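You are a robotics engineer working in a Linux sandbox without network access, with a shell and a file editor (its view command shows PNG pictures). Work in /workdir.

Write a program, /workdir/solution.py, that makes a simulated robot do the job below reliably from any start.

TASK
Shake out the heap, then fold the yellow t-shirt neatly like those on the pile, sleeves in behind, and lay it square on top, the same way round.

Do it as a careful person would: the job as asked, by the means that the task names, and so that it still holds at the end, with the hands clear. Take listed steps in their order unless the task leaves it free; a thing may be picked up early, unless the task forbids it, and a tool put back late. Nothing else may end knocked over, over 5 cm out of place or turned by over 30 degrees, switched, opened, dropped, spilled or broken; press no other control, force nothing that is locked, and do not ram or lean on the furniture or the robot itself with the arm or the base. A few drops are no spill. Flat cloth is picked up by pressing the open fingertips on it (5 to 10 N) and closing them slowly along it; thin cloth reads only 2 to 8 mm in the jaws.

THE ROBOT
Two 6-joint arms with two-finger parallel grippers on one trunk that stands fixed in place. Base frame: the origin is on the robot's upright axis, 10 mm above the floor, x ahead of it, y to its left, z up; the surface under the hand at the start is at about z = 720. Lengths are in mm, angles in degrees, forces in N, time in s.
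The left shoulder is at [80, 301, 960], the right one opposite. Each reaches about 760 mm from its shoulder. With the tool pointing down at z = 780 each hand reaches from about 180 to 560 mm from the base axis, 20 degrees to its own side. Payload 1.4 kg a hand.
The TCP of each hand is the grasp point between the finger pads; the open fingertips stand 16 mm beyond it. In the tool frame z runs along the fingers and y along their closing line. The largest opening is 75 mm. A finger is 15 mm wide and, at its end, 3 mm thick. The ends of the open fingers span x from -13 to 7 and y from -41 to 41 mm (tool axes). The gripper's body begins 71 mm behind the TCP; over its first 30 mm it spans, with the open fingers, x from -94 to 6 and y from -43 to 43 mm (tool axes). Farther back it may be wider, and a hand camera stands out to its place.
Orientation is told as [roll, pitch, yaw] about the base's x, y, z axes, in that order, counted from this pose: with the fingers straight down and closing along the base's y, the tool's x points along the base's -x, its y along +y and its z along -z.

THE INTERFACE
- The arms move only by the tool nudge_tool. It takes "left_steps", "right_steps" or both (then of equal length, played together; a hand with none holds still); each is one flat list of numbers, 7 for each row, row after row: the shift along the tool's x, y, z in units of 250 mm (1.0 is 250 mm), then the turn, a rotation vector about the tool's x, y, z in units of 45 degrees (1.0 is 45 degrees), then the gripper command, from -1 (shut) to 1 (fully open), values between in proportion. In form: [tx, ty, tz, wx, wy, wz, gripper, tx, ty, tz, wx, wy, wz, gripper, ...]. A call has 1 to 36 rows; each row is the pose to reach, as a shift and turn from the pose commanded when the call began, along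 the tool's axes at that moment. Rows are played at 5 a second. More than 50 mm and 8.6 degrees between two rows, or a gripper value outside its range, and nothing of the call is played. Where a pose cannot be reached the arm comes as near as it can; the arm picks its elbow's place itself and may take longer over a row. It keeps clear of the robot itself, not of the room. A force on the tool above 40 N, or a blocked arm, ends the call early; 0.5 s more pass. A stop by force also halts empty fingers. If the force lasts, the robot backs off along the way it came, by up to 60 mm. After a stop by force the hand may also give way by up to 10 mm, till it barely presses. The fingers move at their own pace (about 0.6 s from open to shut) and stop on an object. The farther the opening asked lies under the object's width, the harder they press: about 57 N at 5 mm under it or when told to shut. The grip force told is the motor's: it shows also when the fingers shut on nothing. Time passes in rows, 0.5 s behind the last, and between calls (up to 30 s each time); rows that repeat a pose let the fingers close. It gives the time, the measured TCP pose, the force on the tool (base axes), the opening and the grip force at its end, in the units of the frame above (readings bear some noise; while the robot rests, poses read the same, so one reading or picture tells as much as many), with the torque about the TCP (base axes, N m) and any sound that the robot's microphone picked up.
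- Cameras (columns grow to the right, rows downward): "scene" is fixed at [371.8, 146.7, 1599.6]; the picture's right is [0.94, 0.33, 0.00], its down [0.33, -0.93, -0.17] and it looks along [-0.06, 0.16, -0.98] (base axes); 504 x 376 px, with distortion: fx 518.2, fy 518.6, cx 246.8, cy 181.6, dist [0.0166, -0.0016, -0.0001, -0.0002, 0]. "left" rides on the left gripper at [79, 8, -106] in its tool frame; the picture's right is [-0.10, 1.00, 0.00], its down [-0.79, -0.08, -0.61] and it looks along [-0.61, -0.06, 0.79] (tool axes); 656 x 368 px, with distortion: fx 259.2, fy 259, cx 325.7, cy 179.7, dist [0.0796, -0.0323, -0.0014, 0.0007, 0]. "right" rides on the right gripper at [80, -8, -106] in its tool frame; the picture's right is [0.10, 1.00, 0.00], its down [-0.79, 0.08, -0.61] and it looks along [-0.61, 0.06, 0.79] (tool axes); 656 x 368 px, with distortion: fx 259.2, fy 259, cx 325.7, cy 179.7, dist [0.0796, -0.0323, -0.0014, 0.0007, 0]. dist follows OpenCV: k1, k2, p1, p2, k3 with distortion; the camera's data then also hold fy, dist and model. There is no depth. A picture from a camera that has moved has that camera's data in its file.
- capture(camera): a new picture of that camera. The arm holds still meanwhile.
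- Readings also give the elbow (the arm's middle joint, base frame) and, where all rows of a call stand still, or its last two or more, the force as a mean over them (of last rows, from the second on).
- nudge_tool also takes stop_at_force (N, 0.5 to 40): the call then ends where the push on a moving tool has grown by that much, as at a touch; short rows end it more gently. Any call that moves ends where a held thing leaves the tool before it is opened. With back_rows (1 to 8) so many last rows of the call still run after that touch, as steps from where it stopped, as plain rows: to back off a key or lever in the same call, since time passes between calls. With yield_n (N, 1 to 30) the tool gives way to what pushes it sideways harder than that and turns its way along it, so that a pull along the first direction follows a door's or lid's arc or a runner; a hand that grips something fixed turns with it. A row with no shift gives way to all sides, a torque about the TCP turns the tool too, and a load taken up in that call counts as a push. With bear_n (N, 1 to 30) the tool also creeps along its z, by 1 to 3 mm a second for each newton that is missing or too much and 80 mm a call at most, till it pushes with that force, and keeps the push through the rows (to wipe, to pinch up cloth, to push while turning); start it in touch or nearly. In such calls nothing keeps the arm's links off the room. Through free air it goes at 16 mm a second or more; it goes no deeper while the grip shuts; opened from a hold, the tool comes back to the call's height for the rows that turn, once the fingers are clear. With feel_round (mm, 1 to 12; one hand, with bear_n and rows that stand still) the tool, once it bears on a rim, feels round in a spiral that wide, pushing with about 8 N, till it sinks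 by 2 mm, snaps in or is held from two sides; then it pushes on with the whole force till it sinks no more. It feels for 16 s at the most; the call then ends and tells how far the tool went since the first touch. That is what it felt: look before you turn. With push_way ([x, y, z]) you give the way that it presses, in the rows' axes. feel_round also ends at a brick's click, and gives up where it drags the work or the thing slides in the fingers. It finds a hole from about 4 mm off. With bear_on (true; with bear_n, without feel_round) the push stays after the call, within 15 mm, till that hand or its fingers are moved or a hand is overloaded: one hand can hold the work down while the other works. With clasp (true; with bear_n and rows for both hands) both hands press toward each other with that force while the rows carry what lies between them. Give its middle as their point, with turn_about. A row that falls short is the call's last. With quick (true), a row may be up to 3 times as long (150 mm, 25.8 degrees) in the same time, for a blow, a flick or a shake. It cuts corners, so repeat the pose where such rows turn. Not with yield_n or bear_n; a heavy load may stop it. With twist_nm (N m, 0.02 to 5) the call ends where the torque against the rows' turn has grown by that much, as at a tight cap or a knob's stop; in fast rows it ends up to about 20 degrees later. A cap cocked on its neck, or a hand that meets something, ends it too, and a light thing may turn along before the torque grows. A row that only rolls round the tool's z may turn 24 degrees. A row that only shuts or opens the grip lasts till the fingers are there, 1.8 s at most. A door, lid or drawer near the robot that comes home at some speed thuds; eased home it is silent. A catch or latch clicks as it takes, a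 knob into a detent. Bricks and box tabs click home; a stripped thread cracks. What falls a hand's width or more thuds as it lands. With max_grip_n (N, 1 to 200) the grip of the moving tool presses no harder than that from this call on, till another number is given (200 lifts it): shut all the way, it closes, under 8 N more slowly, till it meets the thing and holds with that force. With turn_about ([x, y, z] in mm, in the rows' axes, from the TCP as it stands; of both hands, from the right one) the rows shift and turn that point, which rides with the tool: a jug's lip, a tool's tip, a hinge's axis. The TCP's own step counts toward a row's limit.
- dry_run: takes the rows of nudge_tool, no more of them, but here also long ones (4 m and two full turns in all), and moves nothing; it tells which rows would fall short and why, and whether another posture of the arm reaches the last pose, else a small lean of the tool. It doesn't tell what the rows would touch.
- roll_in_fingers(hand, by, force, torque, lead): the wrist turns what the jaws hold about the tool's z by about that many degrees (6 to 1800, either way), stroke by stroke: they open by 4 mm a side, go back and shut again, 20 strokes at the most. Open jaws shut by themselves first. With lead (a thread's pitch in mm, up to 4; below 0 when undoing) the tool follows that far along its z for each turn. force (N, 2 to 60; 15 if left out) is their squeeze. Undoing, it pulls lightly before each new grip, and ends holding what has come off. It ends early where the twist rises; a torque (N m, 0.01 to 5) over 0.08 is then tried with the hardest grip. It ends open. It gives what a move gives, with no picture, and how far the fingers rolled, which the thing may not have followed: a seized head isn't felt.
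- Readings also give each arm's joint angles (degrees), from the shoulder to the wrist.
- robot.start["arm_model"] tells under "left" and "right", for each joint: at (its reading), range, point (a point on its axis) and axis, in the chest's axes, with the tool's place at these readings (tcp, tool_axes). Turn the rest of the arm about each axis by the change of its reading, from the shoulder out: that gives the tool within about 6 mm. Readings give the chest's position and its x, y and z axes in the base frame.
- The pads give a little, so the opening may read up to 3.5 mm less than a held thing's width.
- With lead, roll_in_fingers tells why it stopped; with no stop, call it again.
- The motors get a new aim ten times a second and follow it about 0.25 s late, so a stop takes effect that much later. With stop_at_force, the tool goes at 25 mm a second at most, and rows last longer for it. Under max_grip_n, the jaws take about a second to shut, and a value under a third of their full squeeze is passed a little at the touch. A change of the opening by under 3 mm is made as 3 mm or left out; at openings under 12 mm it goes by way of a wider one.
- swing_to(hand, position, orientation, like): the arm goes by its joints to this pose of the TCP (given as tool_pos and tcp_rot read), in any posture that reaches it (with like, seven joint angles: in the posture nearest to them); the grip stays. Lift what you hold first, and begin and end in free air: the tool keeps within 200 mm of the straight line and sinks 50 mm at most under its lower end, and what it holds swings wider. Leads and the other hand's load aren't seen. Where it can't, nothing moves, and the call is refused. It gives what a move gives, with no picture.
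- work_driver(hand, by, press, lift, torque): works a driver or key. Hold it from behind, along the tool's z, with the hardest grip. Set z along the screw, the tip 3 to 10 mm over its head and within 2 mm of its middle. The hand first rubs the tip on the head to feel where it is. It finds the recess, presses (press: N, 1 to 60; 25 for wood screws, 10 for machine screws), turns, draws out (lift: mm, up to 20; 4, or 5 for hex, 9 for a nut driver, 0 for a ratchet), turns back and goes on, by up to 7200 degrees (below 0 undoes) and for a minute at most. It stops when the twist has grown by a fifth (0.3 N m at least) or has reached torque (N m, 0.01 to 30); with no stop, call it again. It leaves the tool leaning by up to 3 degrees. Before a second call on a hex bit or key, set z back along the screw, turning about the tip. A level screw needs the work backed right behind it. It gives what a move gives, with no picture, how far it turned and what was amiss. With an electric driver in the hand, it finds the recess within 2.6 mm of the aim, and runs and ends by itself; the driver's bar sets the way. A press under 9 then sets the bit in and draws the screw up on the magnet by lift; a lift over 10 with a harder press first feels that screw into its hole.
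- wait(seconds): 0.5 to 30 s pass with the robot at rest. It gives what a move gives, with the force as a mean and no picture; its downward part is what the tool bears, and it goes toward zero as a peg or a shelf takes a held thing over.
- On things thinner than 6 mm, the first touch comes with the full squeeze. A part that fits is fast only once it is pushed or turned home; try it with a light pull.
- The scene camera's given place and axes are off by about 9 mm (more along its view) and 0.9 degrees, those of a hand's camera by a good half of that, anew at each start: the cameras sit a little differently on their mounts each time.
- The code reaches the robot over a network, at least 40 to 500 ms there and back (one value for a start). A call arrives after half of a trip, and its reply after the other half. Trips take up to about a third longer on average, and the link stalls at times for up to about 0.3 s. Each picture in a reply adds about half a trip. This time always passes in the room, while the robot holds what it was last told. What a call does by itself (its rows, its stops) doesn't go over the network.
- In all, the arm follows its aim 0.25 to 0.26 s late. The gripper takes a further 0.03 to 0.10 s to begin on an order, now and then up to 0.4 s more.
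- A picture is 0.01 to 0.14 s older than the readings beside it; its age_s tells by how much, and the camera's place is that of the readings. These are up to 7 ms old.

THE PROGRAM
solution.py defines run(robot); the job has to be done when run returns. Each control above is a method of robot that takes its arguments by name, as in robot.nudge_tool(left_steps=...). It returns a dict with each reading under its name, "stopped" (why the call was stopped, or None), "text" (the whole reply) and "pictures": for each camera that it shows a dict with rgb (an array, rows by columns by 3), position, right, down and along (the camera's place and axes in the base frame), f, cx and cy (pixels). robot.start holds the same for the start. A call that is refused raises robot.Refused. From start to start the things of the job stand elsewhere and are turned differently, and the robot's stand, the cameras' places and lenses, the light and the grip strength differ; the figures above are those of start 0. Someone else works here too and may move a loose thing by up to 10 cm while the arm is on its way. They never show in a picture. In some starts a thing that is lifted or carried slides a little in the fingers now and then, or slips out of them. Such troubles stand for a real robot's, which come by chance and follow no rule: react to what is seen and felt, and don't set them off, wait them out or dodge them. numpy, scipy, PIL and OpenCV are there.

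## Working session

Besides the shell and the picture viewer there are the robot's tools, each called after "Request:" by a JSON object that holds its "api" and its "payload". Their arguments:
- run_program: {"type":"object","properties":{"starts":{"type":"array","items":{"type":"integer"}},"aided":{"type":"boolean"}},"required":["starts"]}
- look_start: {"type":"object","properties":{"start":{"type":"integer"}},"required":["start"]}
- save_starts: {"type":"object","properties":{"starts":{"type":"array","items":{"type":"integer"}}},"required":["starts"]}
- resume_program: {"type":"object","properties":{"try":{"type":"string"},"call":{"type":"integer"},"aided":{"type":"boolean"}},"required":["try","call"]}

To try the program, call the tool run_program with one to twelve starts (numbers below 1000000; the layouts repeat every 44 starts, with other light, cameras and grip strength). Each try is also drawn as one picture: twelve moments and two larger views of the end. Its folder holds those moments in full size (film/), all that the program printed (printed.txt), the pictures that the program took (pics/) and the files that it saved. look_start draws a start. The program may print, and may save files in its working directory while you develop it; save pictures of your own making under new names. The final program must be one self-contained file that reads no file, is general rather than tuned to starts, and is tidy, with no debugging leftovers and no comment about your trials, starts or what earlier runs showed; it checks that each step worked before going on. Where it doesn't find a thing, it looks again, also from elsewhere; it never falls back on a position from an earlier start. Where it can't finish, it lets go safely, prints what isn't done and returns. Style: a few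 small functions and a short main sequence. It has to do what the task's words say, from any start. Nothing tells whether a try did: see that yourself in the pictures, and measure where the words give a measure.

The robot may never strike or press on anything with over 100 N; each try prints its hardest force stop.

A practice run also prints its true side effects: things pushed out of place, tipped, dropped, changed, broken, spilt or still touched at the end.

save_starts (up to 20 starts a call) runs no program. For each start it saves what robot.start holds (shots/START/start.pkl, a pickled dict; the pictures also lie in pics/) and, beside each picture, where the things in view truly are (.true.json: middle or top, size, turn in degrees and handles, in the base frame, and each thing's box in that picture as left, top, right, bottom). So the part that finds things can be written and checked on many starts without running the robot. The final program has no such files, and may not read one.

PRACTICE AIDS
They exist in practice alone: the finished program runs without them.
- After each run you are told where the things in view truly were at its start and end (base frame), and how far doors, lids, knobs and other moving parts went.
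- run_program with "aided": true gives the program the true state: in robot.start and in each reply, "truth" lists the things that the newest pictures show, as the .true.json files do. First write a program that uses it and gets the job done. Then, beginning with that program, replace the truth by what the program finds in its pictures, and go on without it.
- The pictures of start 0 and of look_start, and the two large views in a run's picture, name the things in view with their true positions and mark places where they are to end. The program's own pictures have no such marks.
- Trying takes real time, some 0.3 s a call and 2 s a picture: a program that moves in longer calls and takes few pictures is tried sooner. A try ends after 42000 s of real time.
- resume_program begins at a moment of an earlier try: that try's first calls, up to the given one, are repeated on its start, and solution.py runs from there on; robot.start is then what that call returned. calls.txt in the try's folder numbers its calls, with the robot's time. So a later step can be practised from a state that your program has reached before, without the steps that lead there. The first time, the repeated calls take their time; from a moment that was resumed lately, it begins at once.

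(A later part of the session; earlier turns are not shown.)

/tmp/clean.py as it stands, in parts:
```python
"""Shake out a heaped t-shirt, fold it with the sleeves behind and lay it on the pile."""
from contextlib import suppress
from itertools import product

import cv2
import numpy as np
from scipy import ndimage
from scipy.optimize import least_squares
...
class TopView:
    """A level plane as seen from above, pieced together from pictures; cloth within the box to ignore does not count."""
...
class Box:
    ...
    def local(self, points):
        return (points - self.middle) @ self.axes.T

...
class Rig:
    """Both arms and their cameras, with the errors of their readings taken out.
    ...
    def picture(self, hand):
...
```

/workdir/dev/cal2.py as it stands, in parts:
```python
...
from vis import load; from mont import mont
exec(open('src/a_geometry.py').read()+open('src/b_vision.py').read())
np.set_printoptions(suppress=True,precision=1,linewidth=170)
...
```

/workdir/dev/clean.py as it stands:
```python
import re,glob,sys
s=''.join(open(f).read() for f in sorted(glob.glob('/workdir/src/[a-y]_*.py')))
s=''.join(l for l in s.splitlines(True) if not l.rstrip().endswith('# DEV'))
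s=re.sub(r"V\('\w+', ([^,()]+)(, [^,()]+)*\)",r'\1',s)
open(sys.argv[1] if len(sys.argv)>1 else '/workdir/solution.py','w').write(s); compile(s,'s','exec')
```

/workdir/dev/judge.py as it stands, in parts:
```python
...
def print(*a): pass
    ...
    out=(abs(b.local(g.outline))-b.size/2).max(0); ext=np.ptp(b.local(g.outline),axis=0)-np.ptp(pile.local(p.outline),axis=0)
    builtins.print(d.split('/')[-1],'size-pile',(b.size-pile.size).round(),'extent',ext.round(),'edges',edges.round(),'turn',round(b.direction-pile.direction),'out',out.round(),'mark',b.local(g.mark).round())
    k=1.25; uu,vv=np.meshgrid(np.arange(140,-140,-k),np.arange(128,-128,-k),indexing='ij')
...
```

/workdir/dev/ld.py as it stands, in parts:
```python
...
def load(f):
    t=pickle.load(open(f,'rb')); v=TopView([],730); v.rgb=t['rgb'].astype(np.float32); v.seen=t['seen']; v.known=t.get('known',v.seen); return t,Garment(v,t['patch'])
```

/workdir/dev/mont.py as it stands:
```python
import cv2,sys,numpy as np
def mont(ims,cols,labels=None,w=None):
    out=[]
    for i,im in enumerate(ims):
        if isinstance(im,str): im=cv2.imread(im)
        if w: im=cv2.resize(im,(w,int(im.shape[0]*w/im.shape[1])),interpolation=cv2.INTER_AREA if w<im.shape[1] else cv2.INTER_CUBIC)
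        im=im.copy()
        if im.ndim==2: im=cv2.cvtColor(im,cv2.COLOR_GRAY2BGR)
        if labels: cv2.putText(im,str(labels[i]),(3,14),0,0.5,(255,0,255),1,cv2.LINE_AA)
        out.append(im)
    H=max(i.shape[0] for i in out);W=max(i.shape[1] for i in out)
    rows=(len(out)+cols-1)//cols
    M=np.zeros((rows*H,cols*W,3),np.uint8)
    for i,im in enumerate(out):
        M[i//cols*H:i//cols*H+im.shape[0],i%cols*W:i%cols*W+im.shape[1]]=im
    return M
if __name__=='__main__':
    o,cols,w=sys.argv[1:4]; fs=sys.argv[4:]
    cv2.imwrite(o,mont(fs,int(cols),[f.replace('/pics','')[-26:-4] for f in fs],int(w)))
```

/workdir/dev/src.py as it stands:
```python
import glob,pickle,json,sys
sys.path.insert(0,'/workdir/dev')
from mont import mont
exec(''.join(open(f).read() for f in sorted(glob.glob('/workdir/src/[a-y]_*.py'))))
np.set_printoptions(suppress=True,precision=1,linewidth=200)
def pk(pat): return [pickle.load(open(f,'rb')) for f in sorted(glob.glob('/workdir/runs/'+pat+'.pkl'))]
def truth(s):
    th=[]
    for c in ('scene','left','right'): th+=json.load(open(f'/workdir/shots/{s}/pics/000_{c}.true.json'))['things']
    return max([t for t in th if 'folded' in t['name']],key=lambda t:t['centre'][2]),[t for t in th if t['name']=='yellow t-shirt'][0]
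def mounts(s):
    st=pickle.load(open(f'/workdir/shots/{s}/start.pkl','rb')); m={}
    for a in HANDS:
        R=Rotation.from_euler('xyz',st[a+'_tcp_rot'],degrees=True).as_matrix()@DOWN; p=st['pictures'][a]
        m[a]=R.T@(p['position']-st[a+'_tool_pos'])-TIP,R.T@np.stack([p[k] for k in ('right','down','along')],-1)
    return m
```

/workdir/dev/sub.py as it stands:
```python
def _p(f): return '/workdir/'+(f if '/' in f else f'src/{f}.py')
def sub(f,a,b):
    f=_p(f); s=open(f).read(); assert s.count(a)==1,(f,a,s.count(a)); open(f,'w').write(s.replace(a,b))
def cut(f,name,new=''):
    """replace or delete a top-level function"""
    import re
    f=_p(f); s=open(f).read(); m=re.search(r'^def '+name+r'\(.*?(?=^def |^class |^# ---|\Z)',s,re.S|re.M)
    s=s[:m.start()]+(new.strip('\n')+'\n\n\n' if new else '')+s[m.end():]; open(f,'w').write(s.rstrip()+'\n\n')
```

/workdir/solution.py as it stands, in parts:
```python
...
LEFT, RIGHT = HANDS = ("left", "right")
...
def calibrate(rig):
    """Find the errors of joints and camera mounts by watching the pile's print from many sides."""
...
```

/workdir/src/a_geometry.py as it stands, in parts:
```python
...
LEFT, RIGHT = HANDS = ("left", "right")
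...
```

View /workdir/view/a.png

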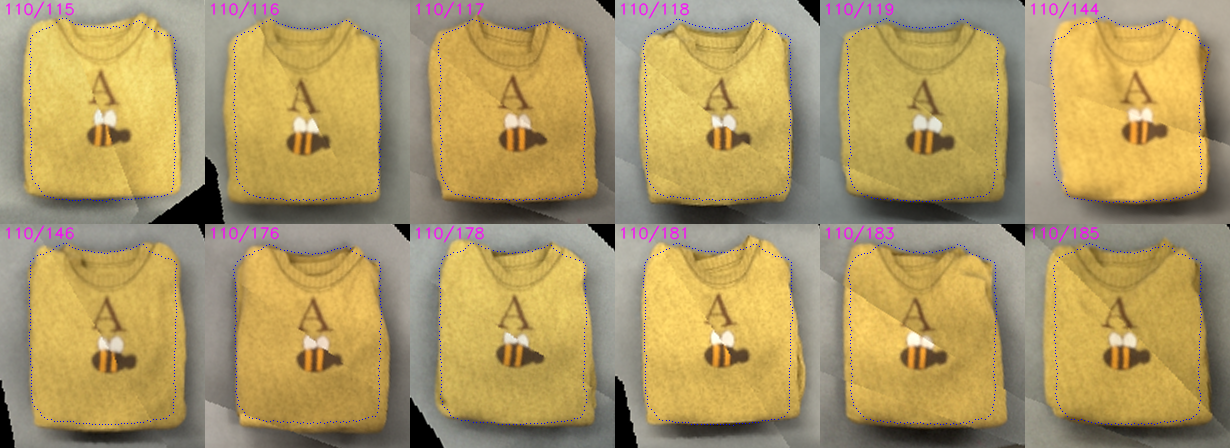

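```bash
cd /workdir; cat > dev/story.py <<'E'
# story.py run start ncols [first last]: top views of the surveys in a CLEAN run
import sys,re,glob,os; exec(open('/workdir/dev/src.py').read())
ims=[];lab=[]; M=mounts(0)
for st in sys.argv[2].split(','):
    d=f'/workdir/runs/{sys.argv[1]}_start{st}'; num=lambda f:int(f.split('/')[-1].split('_')[0])
    fs=sorted([f for f in glob.glob(d+'/pics/*_left.json') if '/000_' not in f],key=num)[14:]
    rig=Rig.__new__(Rig); rig.table=730.; rig.pile=None; rig.error={h:np.zeros(15) for h in HANDS}; rig.mount=M
    def pic(f):
        j={k:(np.array(v) if isinstance(v,list) else v) for k,v in json.load(open(f)).items()}; j['rgb']=cv2.imread(f[:-4]+'png')[:,:,::-1].copy()
        class R:
            def capture(s,camera): return {'pictures':{camera:j}}
        rig.robot=R(); return rig.picture(LEFT)
    groups=[]
    for f in fs:
        if json.load(open(f))['position'][2]<1100: continue
        if groups and num(f)-num(groups[-1][-1])<=2: groups[-1].append(f)
        else: groups.append([f])
    for g in groups[slice(*map(int,sys.argv[4:6])) if len(sys.argv)>4 else slice(None)]:
        v=TopView([pic(f) for f in g],735,None,(130,-80),(800,700),5.0)
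        ims.append(v.rgb.astype(np.uint8)[::-1,::-1,::-1].copy()); lab.append(f'{st}/{num(g[0])}')
cv2.imwrite('/workdir/view/a.png',mont(ims,int(sys.argv[3]),lab))
E
python3 dev/story.py 110 116,144,185 8 0 16
```

```text
(no output)
```

View /workdir/view/a.png

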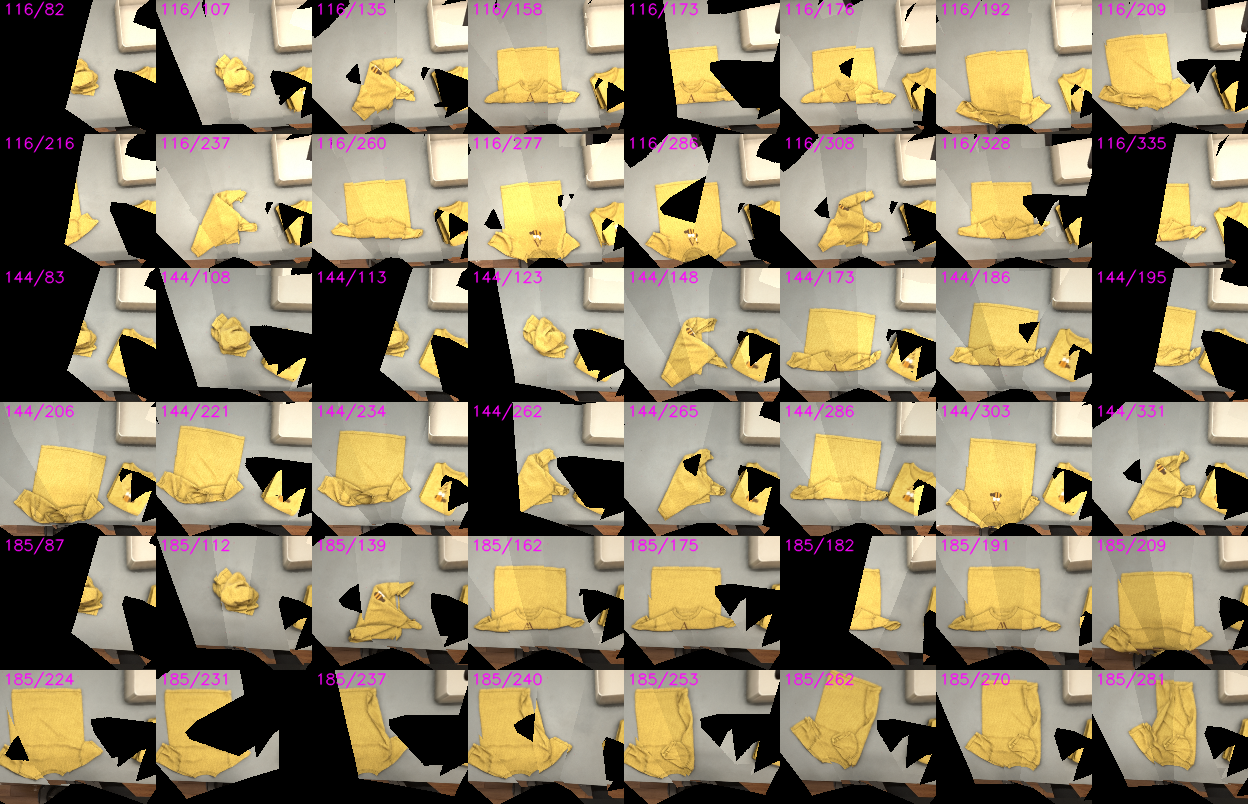

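```bash
cd /workdir; python3 - <<'E'
s=open('dev/judge.py').read()
s=s.replace("'mark',b.local(g.mark).round())","'mark',b.local(g.mark).round(),'rect',*[(lambda r:'%dx%d/%.2f'%(max(r)+2,min(r)+2,x.area/(r[0]+2)/(r[1]+2)))(cv2.minAreaRect(x.outline.astype(np.float32))[1]) for x in (g,p)])")
open('dev/judge.py','w').write(s)
E
python3 dev/judge.py 110 6 2>&1 | sed 's/size-pile.*rect//' | head -30
```

```text
110_start115  229x199/0.91 229x186/0.91
110_start116  234x198/0.90 228x187/0.91
110_start117  237x206/0.88 229x187/0.90
110_start118  230x192/0.90 229x187/0.90
110_start119  225x212/0.91 231x191/0.91
110_start144  235x198/0.89 234x200/0.86
110_start146  237x197/0.92 227x186/0.92
110_start176  233x193/0.90 227x187/0.90
110_start178  231x201/0.88 229x187/0.91
110_start181  234x204/0.88 228x188/0.92
110_start183  235x203/0.88 229x187/0.90
110_start185  237x209/0.89 229x187/0.91
```

```bash
cd /workdir; python3 - <<'E'
exec(open('dev/sub.py').read())
sub('a_geometry','''"""Shake out a heaped t-shirt, fold it with the sleeves behind and lay it on the pile."""''','''"""Shake out a heaped t-shirt, fold it with the sleeves behind and lay it on the pile.

The arms and hand cameras are first calibrated on the print of the pile's top shirt. The shirt is then shaken out by
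its cuffs and laid on its face, its sides and sleeves are folded onto its back, and its shoulders are rolled over onto
the hem. The packet is taken at both sides and laid on the pile. Each step is checked, and done again if it failed.
Lengths are in mm, angles in degrees and forces in N.
"""''')
E
python3 dev/clean.py; diff solution.py runs/110_start115/solution.py; grep -n '#' solution.py | grep -v -- '-----' | cut -c1-170; grep -nE 'open\(|pickle|truth|import' solution.py; rm -rf src111; cp -r src src111
```

```text
1,7c1
< """Shake out a heaped t-shirt, fold it with the sleeves behind and lay it on the pile.
< 
< The arms and hand cameras are first calibrated on the print of the pile's top shirt. The shirt is then shaken out by
< its cuffs and laid on its face, its sides and sleeves are folded onto its back, and its shoulders are rolled over onto
< the hem. The packet is taken at both sides and laid on the pile. Each step is checked, and done again if it failed.
< Lengths are in mm, angles in degrees and forces in N.
< """
---
> """Shake out a heaped t-shirt, fold it with the sleeves behind and lay it on the pile."""
23:TIP = np.array([-3.0, 0.0, 16.0])  # fingertips from the TCP, tool axes
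24:WRIST = np.array([-41.0, 0.0, -182.3])  # wrist from the fingertips
25:LENS = np.array([82.0, 0.0, -122.0])  # hand camera from the fingertips
26:MOTOR = np.array([-72.0, 0.0, -110.0])  # the far end of the gripper's body
27:PALM = np.array(list(product((-90, 10), (-45, 45), [-87])))  # the corners of the gripper's body
28:TRUNK = np.array([197, 520, 895])  # camera and motor have to stay beyond one of these
29:COLUMN = 112.0  # and so far from the arm's upright axis
31:REACH = 674.0  # on the table, from an arm's base
34:EVASIONS = np.array(sorted(product(range(-30, 31, 3), range(-50, 61)), key=lambda e: np.hypot(*e)))  # of yaw and lean
35:JOINT_STIFFNESS = np.array([80e3, 80e3, 40e3])  # shoulder, elbow, wrist: N mm per radian
36:# How far off the readings may be: the six joints, the arm's base, the camera's turn and its shift.
43:LAID = np.array([285.0, 280.0])  # where the laid shirt's near edge has to be for both hands to reach its right shoulder
44:HEM_X, STRIP_Y = 675.0, 280.0  # where the shirt has to lie for both hands to reach its shoulders
45:HANDOVER = np.array([348.0, 205.0])  # where both hands can pick up cloth
46:# Half the outline of the spread shirt: along it from the collar, and across from its middle line.
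48:HALF_FLOPPED = np.array([(123, 0), (123, 120), (135, 235), (175, 235), (200, 157), (425, 157)], float)  # shoulders fallen over
49:HALF_STRIP = np.array([(13, 0), (0, 57), (15, 92), (425, 80)], float)  # side folded in
52:SHOULDER = 97.0  # the middle of a shoulder seam, from the middle line
53:SLEEVE_BAND = (35, 195)  # between these distances from the collar lie the sleeves
54:PATIENCE = 2400.0  # seconds after which a step that failed is not begun anew
61:SETBACKS = (Failed, ValueError)  # the latter comes of measuring cloth where there is none
478:        usable &= length((tip + axes @ part)[:, :2] - ARM_BASE[hand] * [1, -1]) > 260  # clear of the other arm
1039:        ahead = grip / 7 * (edge < 0)  # the right hand starts at full stretch, its inner finger trailing
8:from contextlib import suppress
9:from itertools import product
11:import cv2
12:import numpy as np
13:from scipy import ndimage
14:from scipy.optimize import least_squares
15:from scipy.spatial.transform import Rotation
839:def lies_open(shirt):
848:    place = lies_open(shirt)
857:    opened = lies_open(shirt)
```

Request:
{"api": "run_program", "payload": {"starts": [32,33,34,35,36,37,38,39,40,41,42,43]}}

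```text
start 32: the program ran to its end; ended at 484 s after 300 calls; force stops 0; side effects: none; picture: runs/111_start32/film.png
truly, at the start (base frame, mm): yellow t-shirt middle [431.0, 270.0, 765.0], its own corners (two of the hem, then the upper outer ends) [[430.0, 191.0, 734.0], [426.0, 264.0, 734.0], [532.0, 313.0, 734.0], [350.0, 221.0, 734.0]], the middle of its top edge [459.0, 352.0, 738.0], 20% lying open; folded yellow t-shirt middle [341.0, -100.0, 764.0], turned -107.0 degrees; folded yellow t-shirt middle [351.0, -102.0, 743.0], turned -109.0 degrees
truly, at the end (base frame, mm): yellow t-shirt middle [329.0, -95.0, 787.0], its own corners (two of the hem, then the upper outer ends) [[399.0, -92.0, 789.0], [370.0, -121.0, 783.0], [382.0, -80.0, 788.0], [326.0, -67.0, 793.0]], the middle of its top edge [437.0, -140.0, 776.0], 29% lying open

start 33: the program ran to its end; ended at 793 s after 428 calls; force stops 0; side effects: none; picture: runs/111_start33/film.png
truly, at the start (base frame, mm): yellow t-shirt middle [357.0, 324.0, 757.0], its own corners (two of the hem, then the upper outer ends) [[369.0, 246.0, 726.0], [354.0, 317.0, 726.0], [451.0, 382.0, 726.0], [286.0, 263.0, 726.0]], the middle of its top edge [372.0, 410.0, 730.0], 20% lying open; folded yellow t-shirt middle [309.0, -63.0, 756.0], turned -60.0 degrees; folded yellow t-shirt middle [315.0, -57.0, 735.0], turned -62.0 degrees; laundry basket middle [661.0, 18.0, 767.0], turned -94.0 degrees
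truly, at the end (base frame, mm): yellow t-shirt middle [301.0, -63.0, 780.0], its own corners (two of the hem, then the upper outer ends) [[333.0, -7.0, 780.0], [346.0, -51.0, 775.0], [319.0, -9.0, 791.0], [296.0, -49.0, 782.0]], the middle of its top edge [404.0, -13.0, 768.0], 28% lying open

start 34: the program ran to its end; ended at 521 s after 314 calls; force stops 0; side effects: none; picture: runs/111_start34/film.png
truly, at the start (base frame, mm): yellow t-shirt middle [411.0, 181.0, 768.0], its own corners (two of the hem, then the upper outer ends) [[409.0, 102.0, 738.0], [406.0, 175.0, 738.0], [513.0, 221.0, 737.0], [330.0, 134.0, 737.0]], the middle of its top edge [441.0, 263.0, 741.0], 20% lying open; folded yellow t-shirt middle [308.0, -192.0, 767.0], turned -111.0 degrees; folded yellow t-shirt middle [317.0, -192.0, 746.0], turned -114.0 degrees
truly, at the end (base frame, mm): yellow t-shirt middle [300.0, -184.0, 790.0], its own corners (two of the hem, then the upper outer ends) [[379.0, -187.0, 790.0], [357.0, -225.0, 786.0], [336.0, -168.0, 801.0], [299.0, -167.0, 788.0]], the middle of its top edge [404.0, -233.0, 779.0], 29% lying open; folded yellow t-shirt middle [308.0, -192.0, 767.0], turned -111.0 degrees; folded yellow t-shirt middle [317.0, -192.0, 746.0], turned -114.0 degrees

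start 35: the program ran to its end; ended at 502 s after 326 calls; force stops 0; side effects: none; picture: runs/111_start35/film.png
truly, at the start (base frame, mm): yellow t-shirt middle [416.0, 259.0, 767.0], its own corners (two of the hem, then the upper outer ends) [[422.0, 180.0, 737.0], [412.0, 252.0, 737.0], [513.0, 311.0, 737.0], [340.0, 202.0, 737.0]], the middle of its top edge [436.0, 343.0, 740.0], 20% lying open; folded yellow t-shirt middle [350.0, -99.0, 767.0], turned -90.0 degrees; folded yellow t-shirt middle [360.0, -97.0, 745.0], turned -92.0 degrees
truly, at the end (base frame, mm): yellow t-shirt middle [331.0, -96.0, 790.0], its own corners (two of the hem, then the upper outer ends) [[400.0, -75.0, 787.0], [376.0, -106.0, 784.0], [372.0, -61.0, 803.0], [314.0, -83.0, 787.0]], the middle of its top edge [450.0, -103.0, 779.0], 28% lying open; folded yellow t-shirt middle [350.0, -99.0, 767.0], turned -89.0 degrees

start 36: the program ran to its end; ended at 442 s after 280 calls; force stops 0; side effects: none; picture: runs/111_start36/film.png
truly, at the start (base frame, mm): yellow t-shirt middle [379.0, 337.0, 756.0], its own corners (two of the hem, then the upper outer ends) [[390.0, 259.0, 726.0], [375.0, 330.0, 726.0], [473.0, 394.0, 725.0], [307.0, 276.0, 725.0]], the middle of its top edge [394.0, 422.0, 729.0], 20% lying open; folded yellow t-shirt middle [357.0, -12.0, 755.0], turned -71.0 degrees; folded yellow t-shirt middle [366.0, 2.0, 734.0], turned -74.0 degrees; laundry basket middle [662.0, -7.0, 767.0], turned -85.0 degrees
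truly, at the end (base frame, mm): yellow t-shirt middle [344.0, -20.0, 779.0], its own corners (two of the hem, then the upper outer ends) [[401.0, 10.0, 775.0], [400.0, -61.0, 785.0], [373.0, 32.0, 787.0], [337.0, -16.0, 774.0]], the middle of its top edge [449.0, 16.0, 767.0], 27% lying open

start 37: the program ran to its end; ended at 480 s after 264 calls; force stops 0; side effects: none; picture: runs/111_start37/film.png
truly, at the start (base frame, mm): yellow t-shirt middle [418.0, 349.0, 758.0], its own corners (two of the hem, then the upper outer ends) [[407.0, 428.0, 728.0], [421.0, 357.0, 728.0], [323.0, 293.0, 727.0], [490.0, 410.0, 727.0]], the middle of its top edge [401.0, 264.0, 731.0], 20% lying open; folded yellow t-shirt middle [394.0, -1.0, 757.0], turned -58.0 degrees; folded yellow t-shirt middle [400.0, 4.0, 736.0], turned -61.0 degrees
truly, at the end (base frame, mm): yellow t-shirt middle [381.0, -9.0, 781.0], its own corners (two of the hem, then the upper outer ends) [[423.0, 45.0, 782.0], [424.0, 5.0, 776.0], [389.0, 42.0, 788.0], [372.0, -7.0, 773.0]], the middle of its top edge [472.0, 40.0, 769.0], 27% lying open

start 38: the program ran to its end; ended at 502 s after 282 calls; force stops 0; side effects: none; picture: runs/111_start38/film.png
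truly, at the start (base frame, mm): yellow t-shirt middle [403.0, 278.0, 764.0], its own corners (two of the hem, then the upper outer ends) [[414.0, 200.0, 733.0], [399.0, 271.0, 733.0], [497.0, 335.0, 733.0], [331.0, 217.0, 733.0]], the middle of its top edge [419.0, 363.0, 737.0], 20% lying open; folded yellow t-shirt middle [355.0, -149.0, 763.0], turned -90.0 degrees; folded yellow t-shirt middle [365.0, -149.0, 742.0], turned -92.0 degrees
truly, at the end (base frame, mm): yellow t-shirt middle [343.0, -144.0, 787.0], its own corners (two of the hem, then the upper outer ends) [[406.0, -144.0, 783.0], [386.0, -160.0, 782.0], [369.0, -101.0, 794.0], [343.0, -137.0, 786.0]], the middle of its top edge [451.0, -143.0, 775.0], 27% lying open; folded yellow t-shirt middle [355.0, -148.0, 763.0], turned -89.0 degrees; folded yellow t-shirt middle [365.0, -148.0, 742.0], turned -92.0 degrees

start 39: the program ran to its end; ended at 456 s after 277 calls; force stops 0; side effects: none; picture: runs/111_start39/film.png
truly, at the start (base frame, mm): yellow t-shirt middle [432.0, 239.0, 766.0], its own corners (two of the hem, then the upper outer ends) [[426.0, 318.0, 736.0], [436.0, 246.0, 736.0], [335.0, 188.0, 735.0], [508.0, 295.0, 735.0]], the middle of its top edge [411.0, 155.0, 739.0], 20% lying open; folded yellow t-shirt middle [340.0, -75.0, 766.0], turned -112.0 degrees; folded yellow t-shirt middle [349.0, -70.0, 744.0], turned -115.0 degrees
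truly, at the end (base frame, mm): yellow t-shirt middle [328.0, -70.0, 789.0], its own corners (two of the hem, then the upper outer ends) [[401.0, -75.0, 784.0], [368.0, -113.0, 785.0], [380.0, -65.0, 797.0], [322.0, -55.0, 788.0]], the middle of its top edge [433.0, -110.0, 778.0], 29% lying open

start 40: the program ran to its end; ended at 513 s after 334 calls; force stops 0; side effects: none; picture: runs/111_start40/film.png
truly, at the start (base frame, mm): yellow t-shirt middle [388.0, 215.0, 752.0], its own corners (two of the hem, then the upper outer ends) [[391.0, 136.0, 722.0], [383.0, 208.0, 722.0], [486.0, 263.0, 722.0], [310.0, 161.0, 722.0]], the middle of its top edge [411.0, 298.0, 726.0], 20% lying open; folded yellow t-shirt middle [305.0, -144.0, 752.0], turned -114.0 degrees; folded yellow t-shirt middle [314.0, -139.0, 731.0], turned -117.0 degrees
truly, at the end (base frame, mm): yellow t-shirt middle [294.0, -136.0, 775.0], its own corners (two of the hem, then the upper outer ends) [[363.0, -156.0, 772.0], [333.0, -174.0, 777.0], [337.0, -121.0, 771.0], [286.0, -88.0, 772.0]], the middle of its top edge [394.0, -191.0, 764.0], 29% lying open; folded yellow t-shirt middle [305.0, -143.0, 752.0], turned -114.0 degrees; folded yellow t-shirt middle [314.0, -139.0, 731.0], turned -117.0 degrees

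start 41: the program ran to its end; ended at 926 s after 576 calls; force stops 0; side effects: none; picture: runs/111_start41/film.png
truly, at the start (base frame, mm): yellow t-shirt middle [467.0, 321.0, 769.0], its own corners (two of the hem, then the upper outer ends) [[462.0, 400.0, 739.0], [471.0, 328.0, 739.0], [368.0, 272.0, 739.0], [544.0, 376.0, 739.0]], the middle of its top edge [444.0, 237.0, 743.0], 20% lying open; folded yellow t-shirt middle [399.0, -28.0, 769.0], turned -80.0 degrees; folded yellow t-shirt middle [410.0, -16.0, 748.0], turned -83.0 degrees
truly, at the end (base frame, mm): yellow t-shirt middle [391.0, -23.0, 792.0], its own corners (two of the hem, then the upper outer ends) [[480.0, 15.0, 783.0], [482.0, -48.0, 792.0], [405.0, 39.0, 800.0], [386.0, -6.0, 794.0]], the middle of its top edge [498.0, -11.0, 781.0], 27% lying open
trying again: the folded shirt is not of the pile's size

start 42: the program ran to its end; ended at 426 s after 275 calls; force stops 0; side effects: none; picture: runs/111_start42/film.png
truly, at the start (base frame, mm): yellow t-shirt middle [458.0, 315.0, 762.0], its own corners (two of the hem, then the upper outer ends) [[451.0, 394.0, 731.0], [462.0, 322.0, 731.0], [361.0, 263.0, 731.0], [533.0, 372.0, 731.0]], the middle of its top edge [438.0, 231.0, 735.0], 20% lying open; folded yellow t-shirt middle [370.0, -31.0, 761.0], turned -92.0 degrees; folded yellow t-shirt middle [380.0, -31.0, 740.0], turned -94.0 degrees
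truly, at the end (base frame, mm): yellow t-shirt middle [352.0, -25.0, 784.0], its own corners (two of the hem, then the upper outer ends) [[418.0, -1.0, 778.0], [402.0, -39.0, 779.0], [407.0, -2.0, 785.0], [341.0, -1.0, 786.0]], the middle of its top edge [471.0, -32.0, 773.0], 30% lying open

start 43: the program ran to its end; ended at 538 s after 429 calls; force stops 0; side effects: gift tee on the floor; picture: runs/111_start43/film.png
truly, at the start (base frame, mm): yellow t-shirt middle [485.0, 238.0, 758.0], its own corners (two of the hem, then the upper outer ends) [[485.0, 159.0, 728.0], [480.0, 231.0, 728.0], [585.0, 282.0, 727.0], [405.0, 188.0, 727.0]], the middle of its top edge [511.0, 320.0, 731.0], 20% lying open; folded yellow t-shirt middle [442.0, -62.0, 757.0], turned -86.0 degrees; folded yellow t-shirt middle [455.0, -53.0, 736.0], turned -89.0 degrees
truly, at the end (base frame, mm): yellow t-shirt middle [281.0, 396.0, 12.0], its own corners (two of the hem, then the upper outer ends) [[138.0, 406.0, -2.0], [316.0, 567.0, 4.0], [271.0, 512.0, -3.0], [216.0, 218.0, -3.0]], the middle of its top edge [348.0, 386.0, -2.0], 37% lying open
trying again: the garment could not be seen whole
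trying again: the garment could not be seen whole
trying again: the garment could not be seen whole
trying again: the garment could not be seen whole
trying again: the garment could not be seen whole
trying again: the garment could not be seen whole
trying again: the garment could not be seen whole
trying again: the garment could not be seen whole
The shirt does not lie neatly folded on the pile: the garment could not be seen whole
```

```bash
cd /workdir; python3 dev/judge.py 111 6 2>&1 | head -30; cp view/a.png view/b.png; python3 dev/story.py 111 43 8 0 24
```

```text
111_start32 size-pile [10. 12.] extent [11. 13.] edges [3. 4. 7. 9.] turn -1 out [11.  4.] mark [-9. -9.] rect 238x202/0.90 228x189/0.90
111_start33 size-pile [4. 2.] extent [6. 5.] edges [ 7.  1. -3.  1.] turn 2 out [11.  4.] mark [-11. -10.] rect 233x192/0.90 227x188/0.91
111_start34 size-pile [ 4. 13.] extent [ 3. 15.] edges [3. 9. 2. 5.] turn 2 out [8. 3.] mark [-16. -13.] rect 233x203/0.90 229x189/0.90
111_start35 size-pile [12.  7.] extent [17.  9.] edges [-1.  5. 12.  3.] turn 1 out [13.  3.] mark [-18.  -6.] rect 241x191/0.91 225x183/0.92
111_start36 size-pile [7. 2.] extent [8. 5.] edges [ 1. -4.  5.  6.] turn 4 out [11.  5.] mark [-7.  3.] rect 236x194/0.89 230x189/0.91
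111_start37 size-pile [4. 5.] extent [ 7. 11.] edges [-2. -0.  6.  5.] turn 2 out [12.  7.] mark [-7. -5.] rect 233x199/0.87 226x188/0.91
111_start38 size-pile [6. 3.] extent [8. 7.] edges [ 2.  4.  4. -1.] turn 2 out [12.  4.] mark [-10.  -1.] rect 235x188/0.90 226x182/0.92
111_start39 size-pile [9. 9.] extent [8. 9.] edges [2. 2. 7. 6.] turn 0 out [8. 3.] mark [-5.  7.] rect 235x196/0.91 227x187/0.91
111_start40 size-pile [ 6. 13.] extent [ 7. 20.] edges [1. 8. 5. 5.] turn 3 out [12.  7.] mark [-14. -10.] rect 235x206/0.88 229x186/0.91
111_start41 size-pile [-3. 11.] extent [ 1. 12.] edges [-0.  9. -3.  3.] turn 1 out [12.  4.] mark [-26. -10.] rect 231x198/0.90 231x186/0.91
111_start42 size-pile [ 8. 12.] extent [ 8. 14.] edges [-1.  9.  9.  3.] turn 0 out [9. 4.] mark [-10.  -4.] rect 237x200/0.91 230x187/0.91
/workdir/runs/111_start43 no end pictures
```

View /workdir/view/b.png

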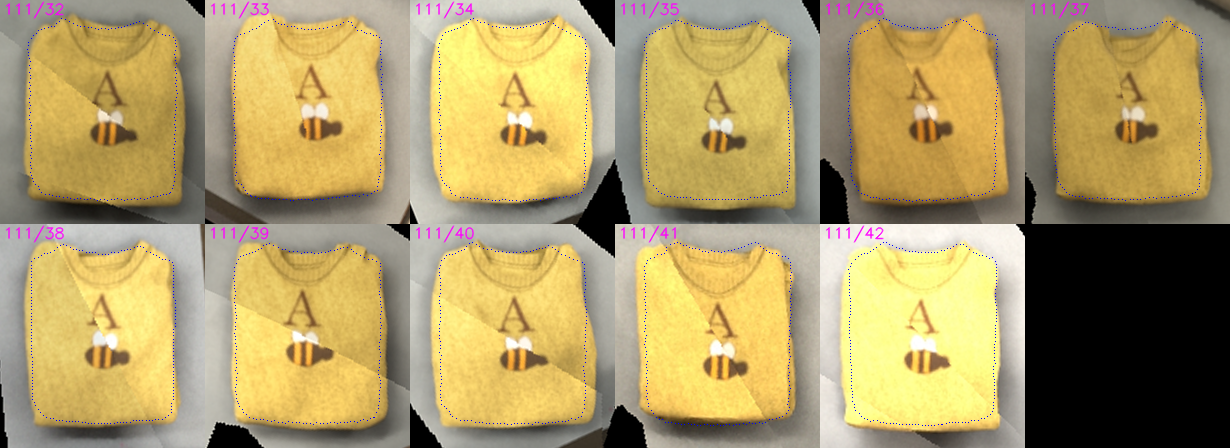

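View /workdir/view/a.png

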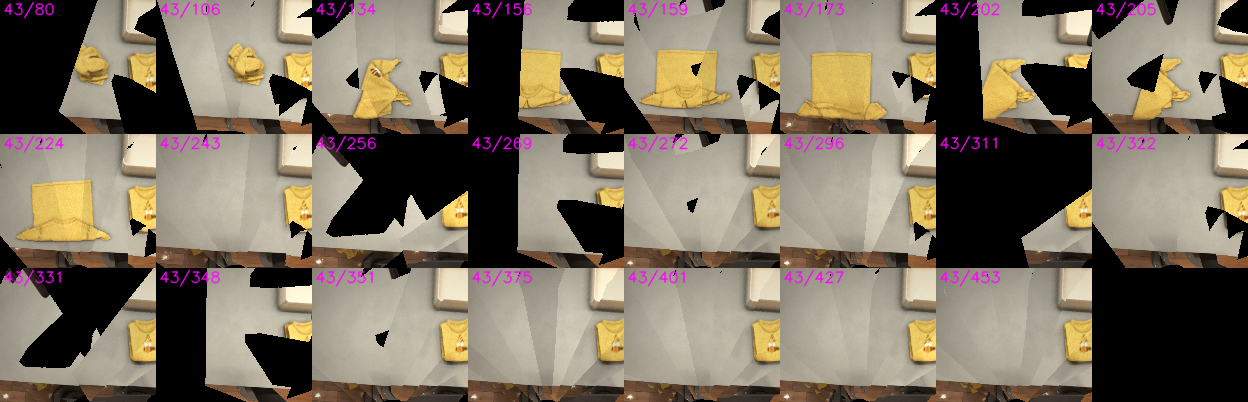

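View /workdir/runs/111_start43/film.png

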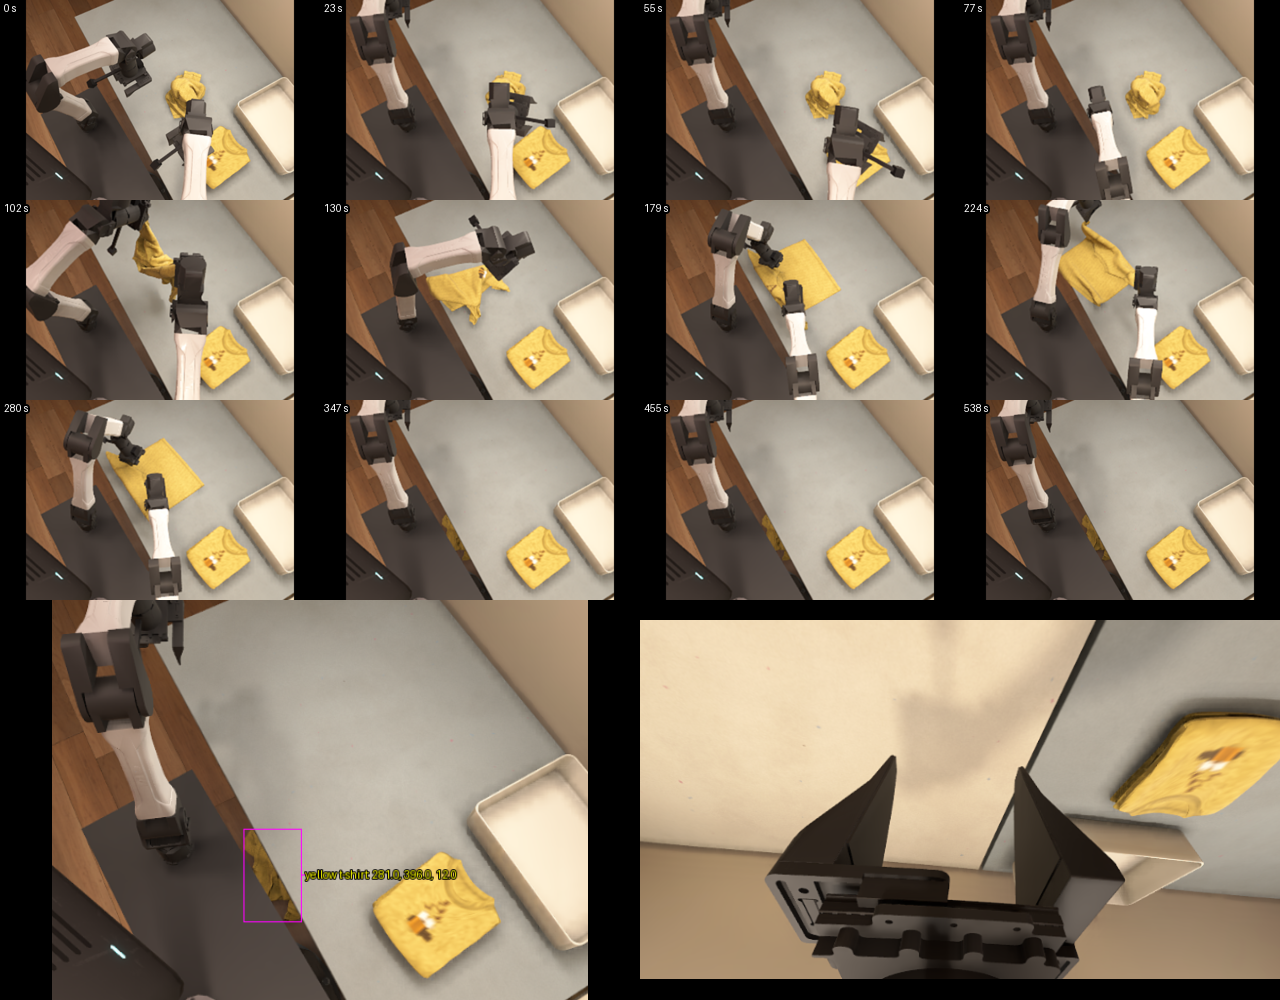

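```bash
cd /workdir; cp solution.py solution111.py
cat > dev/edge.py <<'E'
import sys,re,glob,os; exec(open('/workdir/dev/src.py').read())
ims=[];lab=[]; M=mounts(0); rows=[]
def table_edge(view):
    band=view.seen&~view.cloth&(abs(view.xy[...,1]-380)<100)
    table=np.median(view.rgb[band&(abs(view.xy[...,0]-300)<30)],0)
    other=band&(abs(view.rgb/table-1).max(-1)>0.3)
    fr=other.sum(1)/np.maximum(band.sum(1),1); x=view.xy[:,0,0]
    return x[(fr>0.5)&(x<270)].max(initial=0), fr[(x>245)&(x<330)].max()
for d in sorted(glob.glob('/workdir/runs/*_start*')):
    r=int(d.split('/')[-1][:3]); st=int(d.split('start')[-1])
    if r in (98,101,102,108):
        t=pickle.load(open([f for f in sorted(glob.glob(d+'/*_cal.top'))][-1],'rb')); v=TopView([],730); v.rgb=t['rgb'].astype(np.float32); v.seen=t['seen']; v.cloth=t['patch']
    elif r in (110,111):
        num=lambda f:int(f.split('/')[-1].split('_')[0])
        fs=sorted([f for f in glob.glob(d+'/pics/*_left.json') if '/000_' not in f],key=num)[12:18]
        rig=Rig.__new__(Rig); rig.table=730.; rig.pile=None; rig.error={h:np.zeros(15) for h in HANDS}; rig.mount=M
        def pic(f):
            j={k:(np.array(v) if isinstance(v,list) else v) for k,v in json.load(open(f)).items()}; j['rgb']=cv2.imread(f[:-4]+'png')[:,:,::-1].copy()
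            class R:
                def capture(s,camera): return {'pictures':{camera:j}}
            rig.robot=R(); return rig.picture(LEFT if 'left' in f else RIGHT)
        al=sorted([f for f in glob.glob(d+'/pics/*.json') if 'scene' not in f and '/000_' not in f],key=num)
        it=iter(al); rig.look=lambda hand,**k: pic(next(it)); rig.park=lambda h:None; rig.read_state=lambda:None
        p=print; print=lambda *a:None; calibrate(rig); print=p
        v=TopView([pic(f) for f in fs if num(f)<num(fs[0])+12],735)
    else: continue
    e,f=table_edge(v); im=v.rgb.astype(np.uint8)[:100,330:530].copy(); im[max(int(e-120)//2,0),50:150:3]=(255,0,255)
    rows.append((e,st%44,st,round(f,2),cv2.resize(im[::-1,::-1,::-1],None,fx=.75,fy=.75)))
rows.sort(key=lambda r:-r[0]); print([tuple(map(float,r[:4])) for r in rows])
cv2.imwrite('/workdir/view/a.png',mont([r[4] for r in rows],8,[f'{r[1]} {r[0]:.0f}' for r in rows]))
E
python3 dev/edge.py 2>&1 | sed 's/\.0,/,/g' | head -20
```

```text
[(240, 43, 43, 0.11), (198, 19, 107, 0.0), (198, 9, 141, 0.0), (196, 3, 135, 0.0), (196, 10, 142, 0.0), (196, 3, 179, 0.0), (194, 28, 28, 0.0), (194, 6, 138, 0.0), (194, 9, 185, 0.0), (188, 2, 178, 0.0), (184, 13, 101, 0.0), (184, 2, 134, 0.0), (182, 20, 108, 0.0), (180, 24, 24, 0.0), (180, 29, 117, 0.0), (178, 27, 115, 0.0), (176, 27, 27, 0.0), (176, 8, 184, 0.0), (176, 30, 118, 0.0), (174, 22, 22, 0.0), (172, 0, 132, 0.0), (172, 0, 176, 0.0), (170, 20, 20, 0.0), (170, 12, 100, 0.0), (170, 5, 137, 0.0), (0, 21, 21, 0.32), (0, 23, 23, 0.0), (0, 25, 25, 0.0), (0, 26, 26, 0.21), (0, 29, 29, 0.09), (0, 30, 30, 0.0), (0, 31, 31, 0.15), (0, 14, 102, 0.21), (0, 15, 103, 0.03), (0, 16, 104, 0.0), (0, 17, 105, 0.0), (0, 18, 106, 0.08), (0, 21, 65, 0.36), (0, 23, 67, 0.0), (0, 29, 73, 0.16), (0, 31, 75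, 0.09), (0, 1, 133, 0.0), (0, 4, 136, 0.08), (0, 7, 139, 0.15), (0, 8, 140, 0.0), (0, 11, 143, 0.14), (0, 21, 109, 0.13), (0, 22, 110, 0.0), (0, 23, 111, 0.0), (0, 24, 112, 0.0), (0, 25, 113, 0.0), (0, 26, 114, 0.28), (0, 15, 147, 0.08), (0, 4, 180, 0.04), (0, 11, 187, 0.1), (0, 28, 116, 0.0), (0, 31, 119, 0.06), (0, 12, 144, 0.0), (0, 14, 146, 0.21), (0, 5, 181, 0.0), (0, 7, 183, 0.16), (0, 32, 32, 0.02), (0, 33, 33, 0.29), (0, 34, 34, 0.0), (0, 35, 35, 0.0), (0, 36, 36, 0.12), (0, 37, 37, 0.22), (0, 38, 38, 0.07), (0, 39, 39, 0.0), (0, 40, 40, 0.0), (0, 41, 41, 0.0), (0, 42, 42, 0.0)]
```

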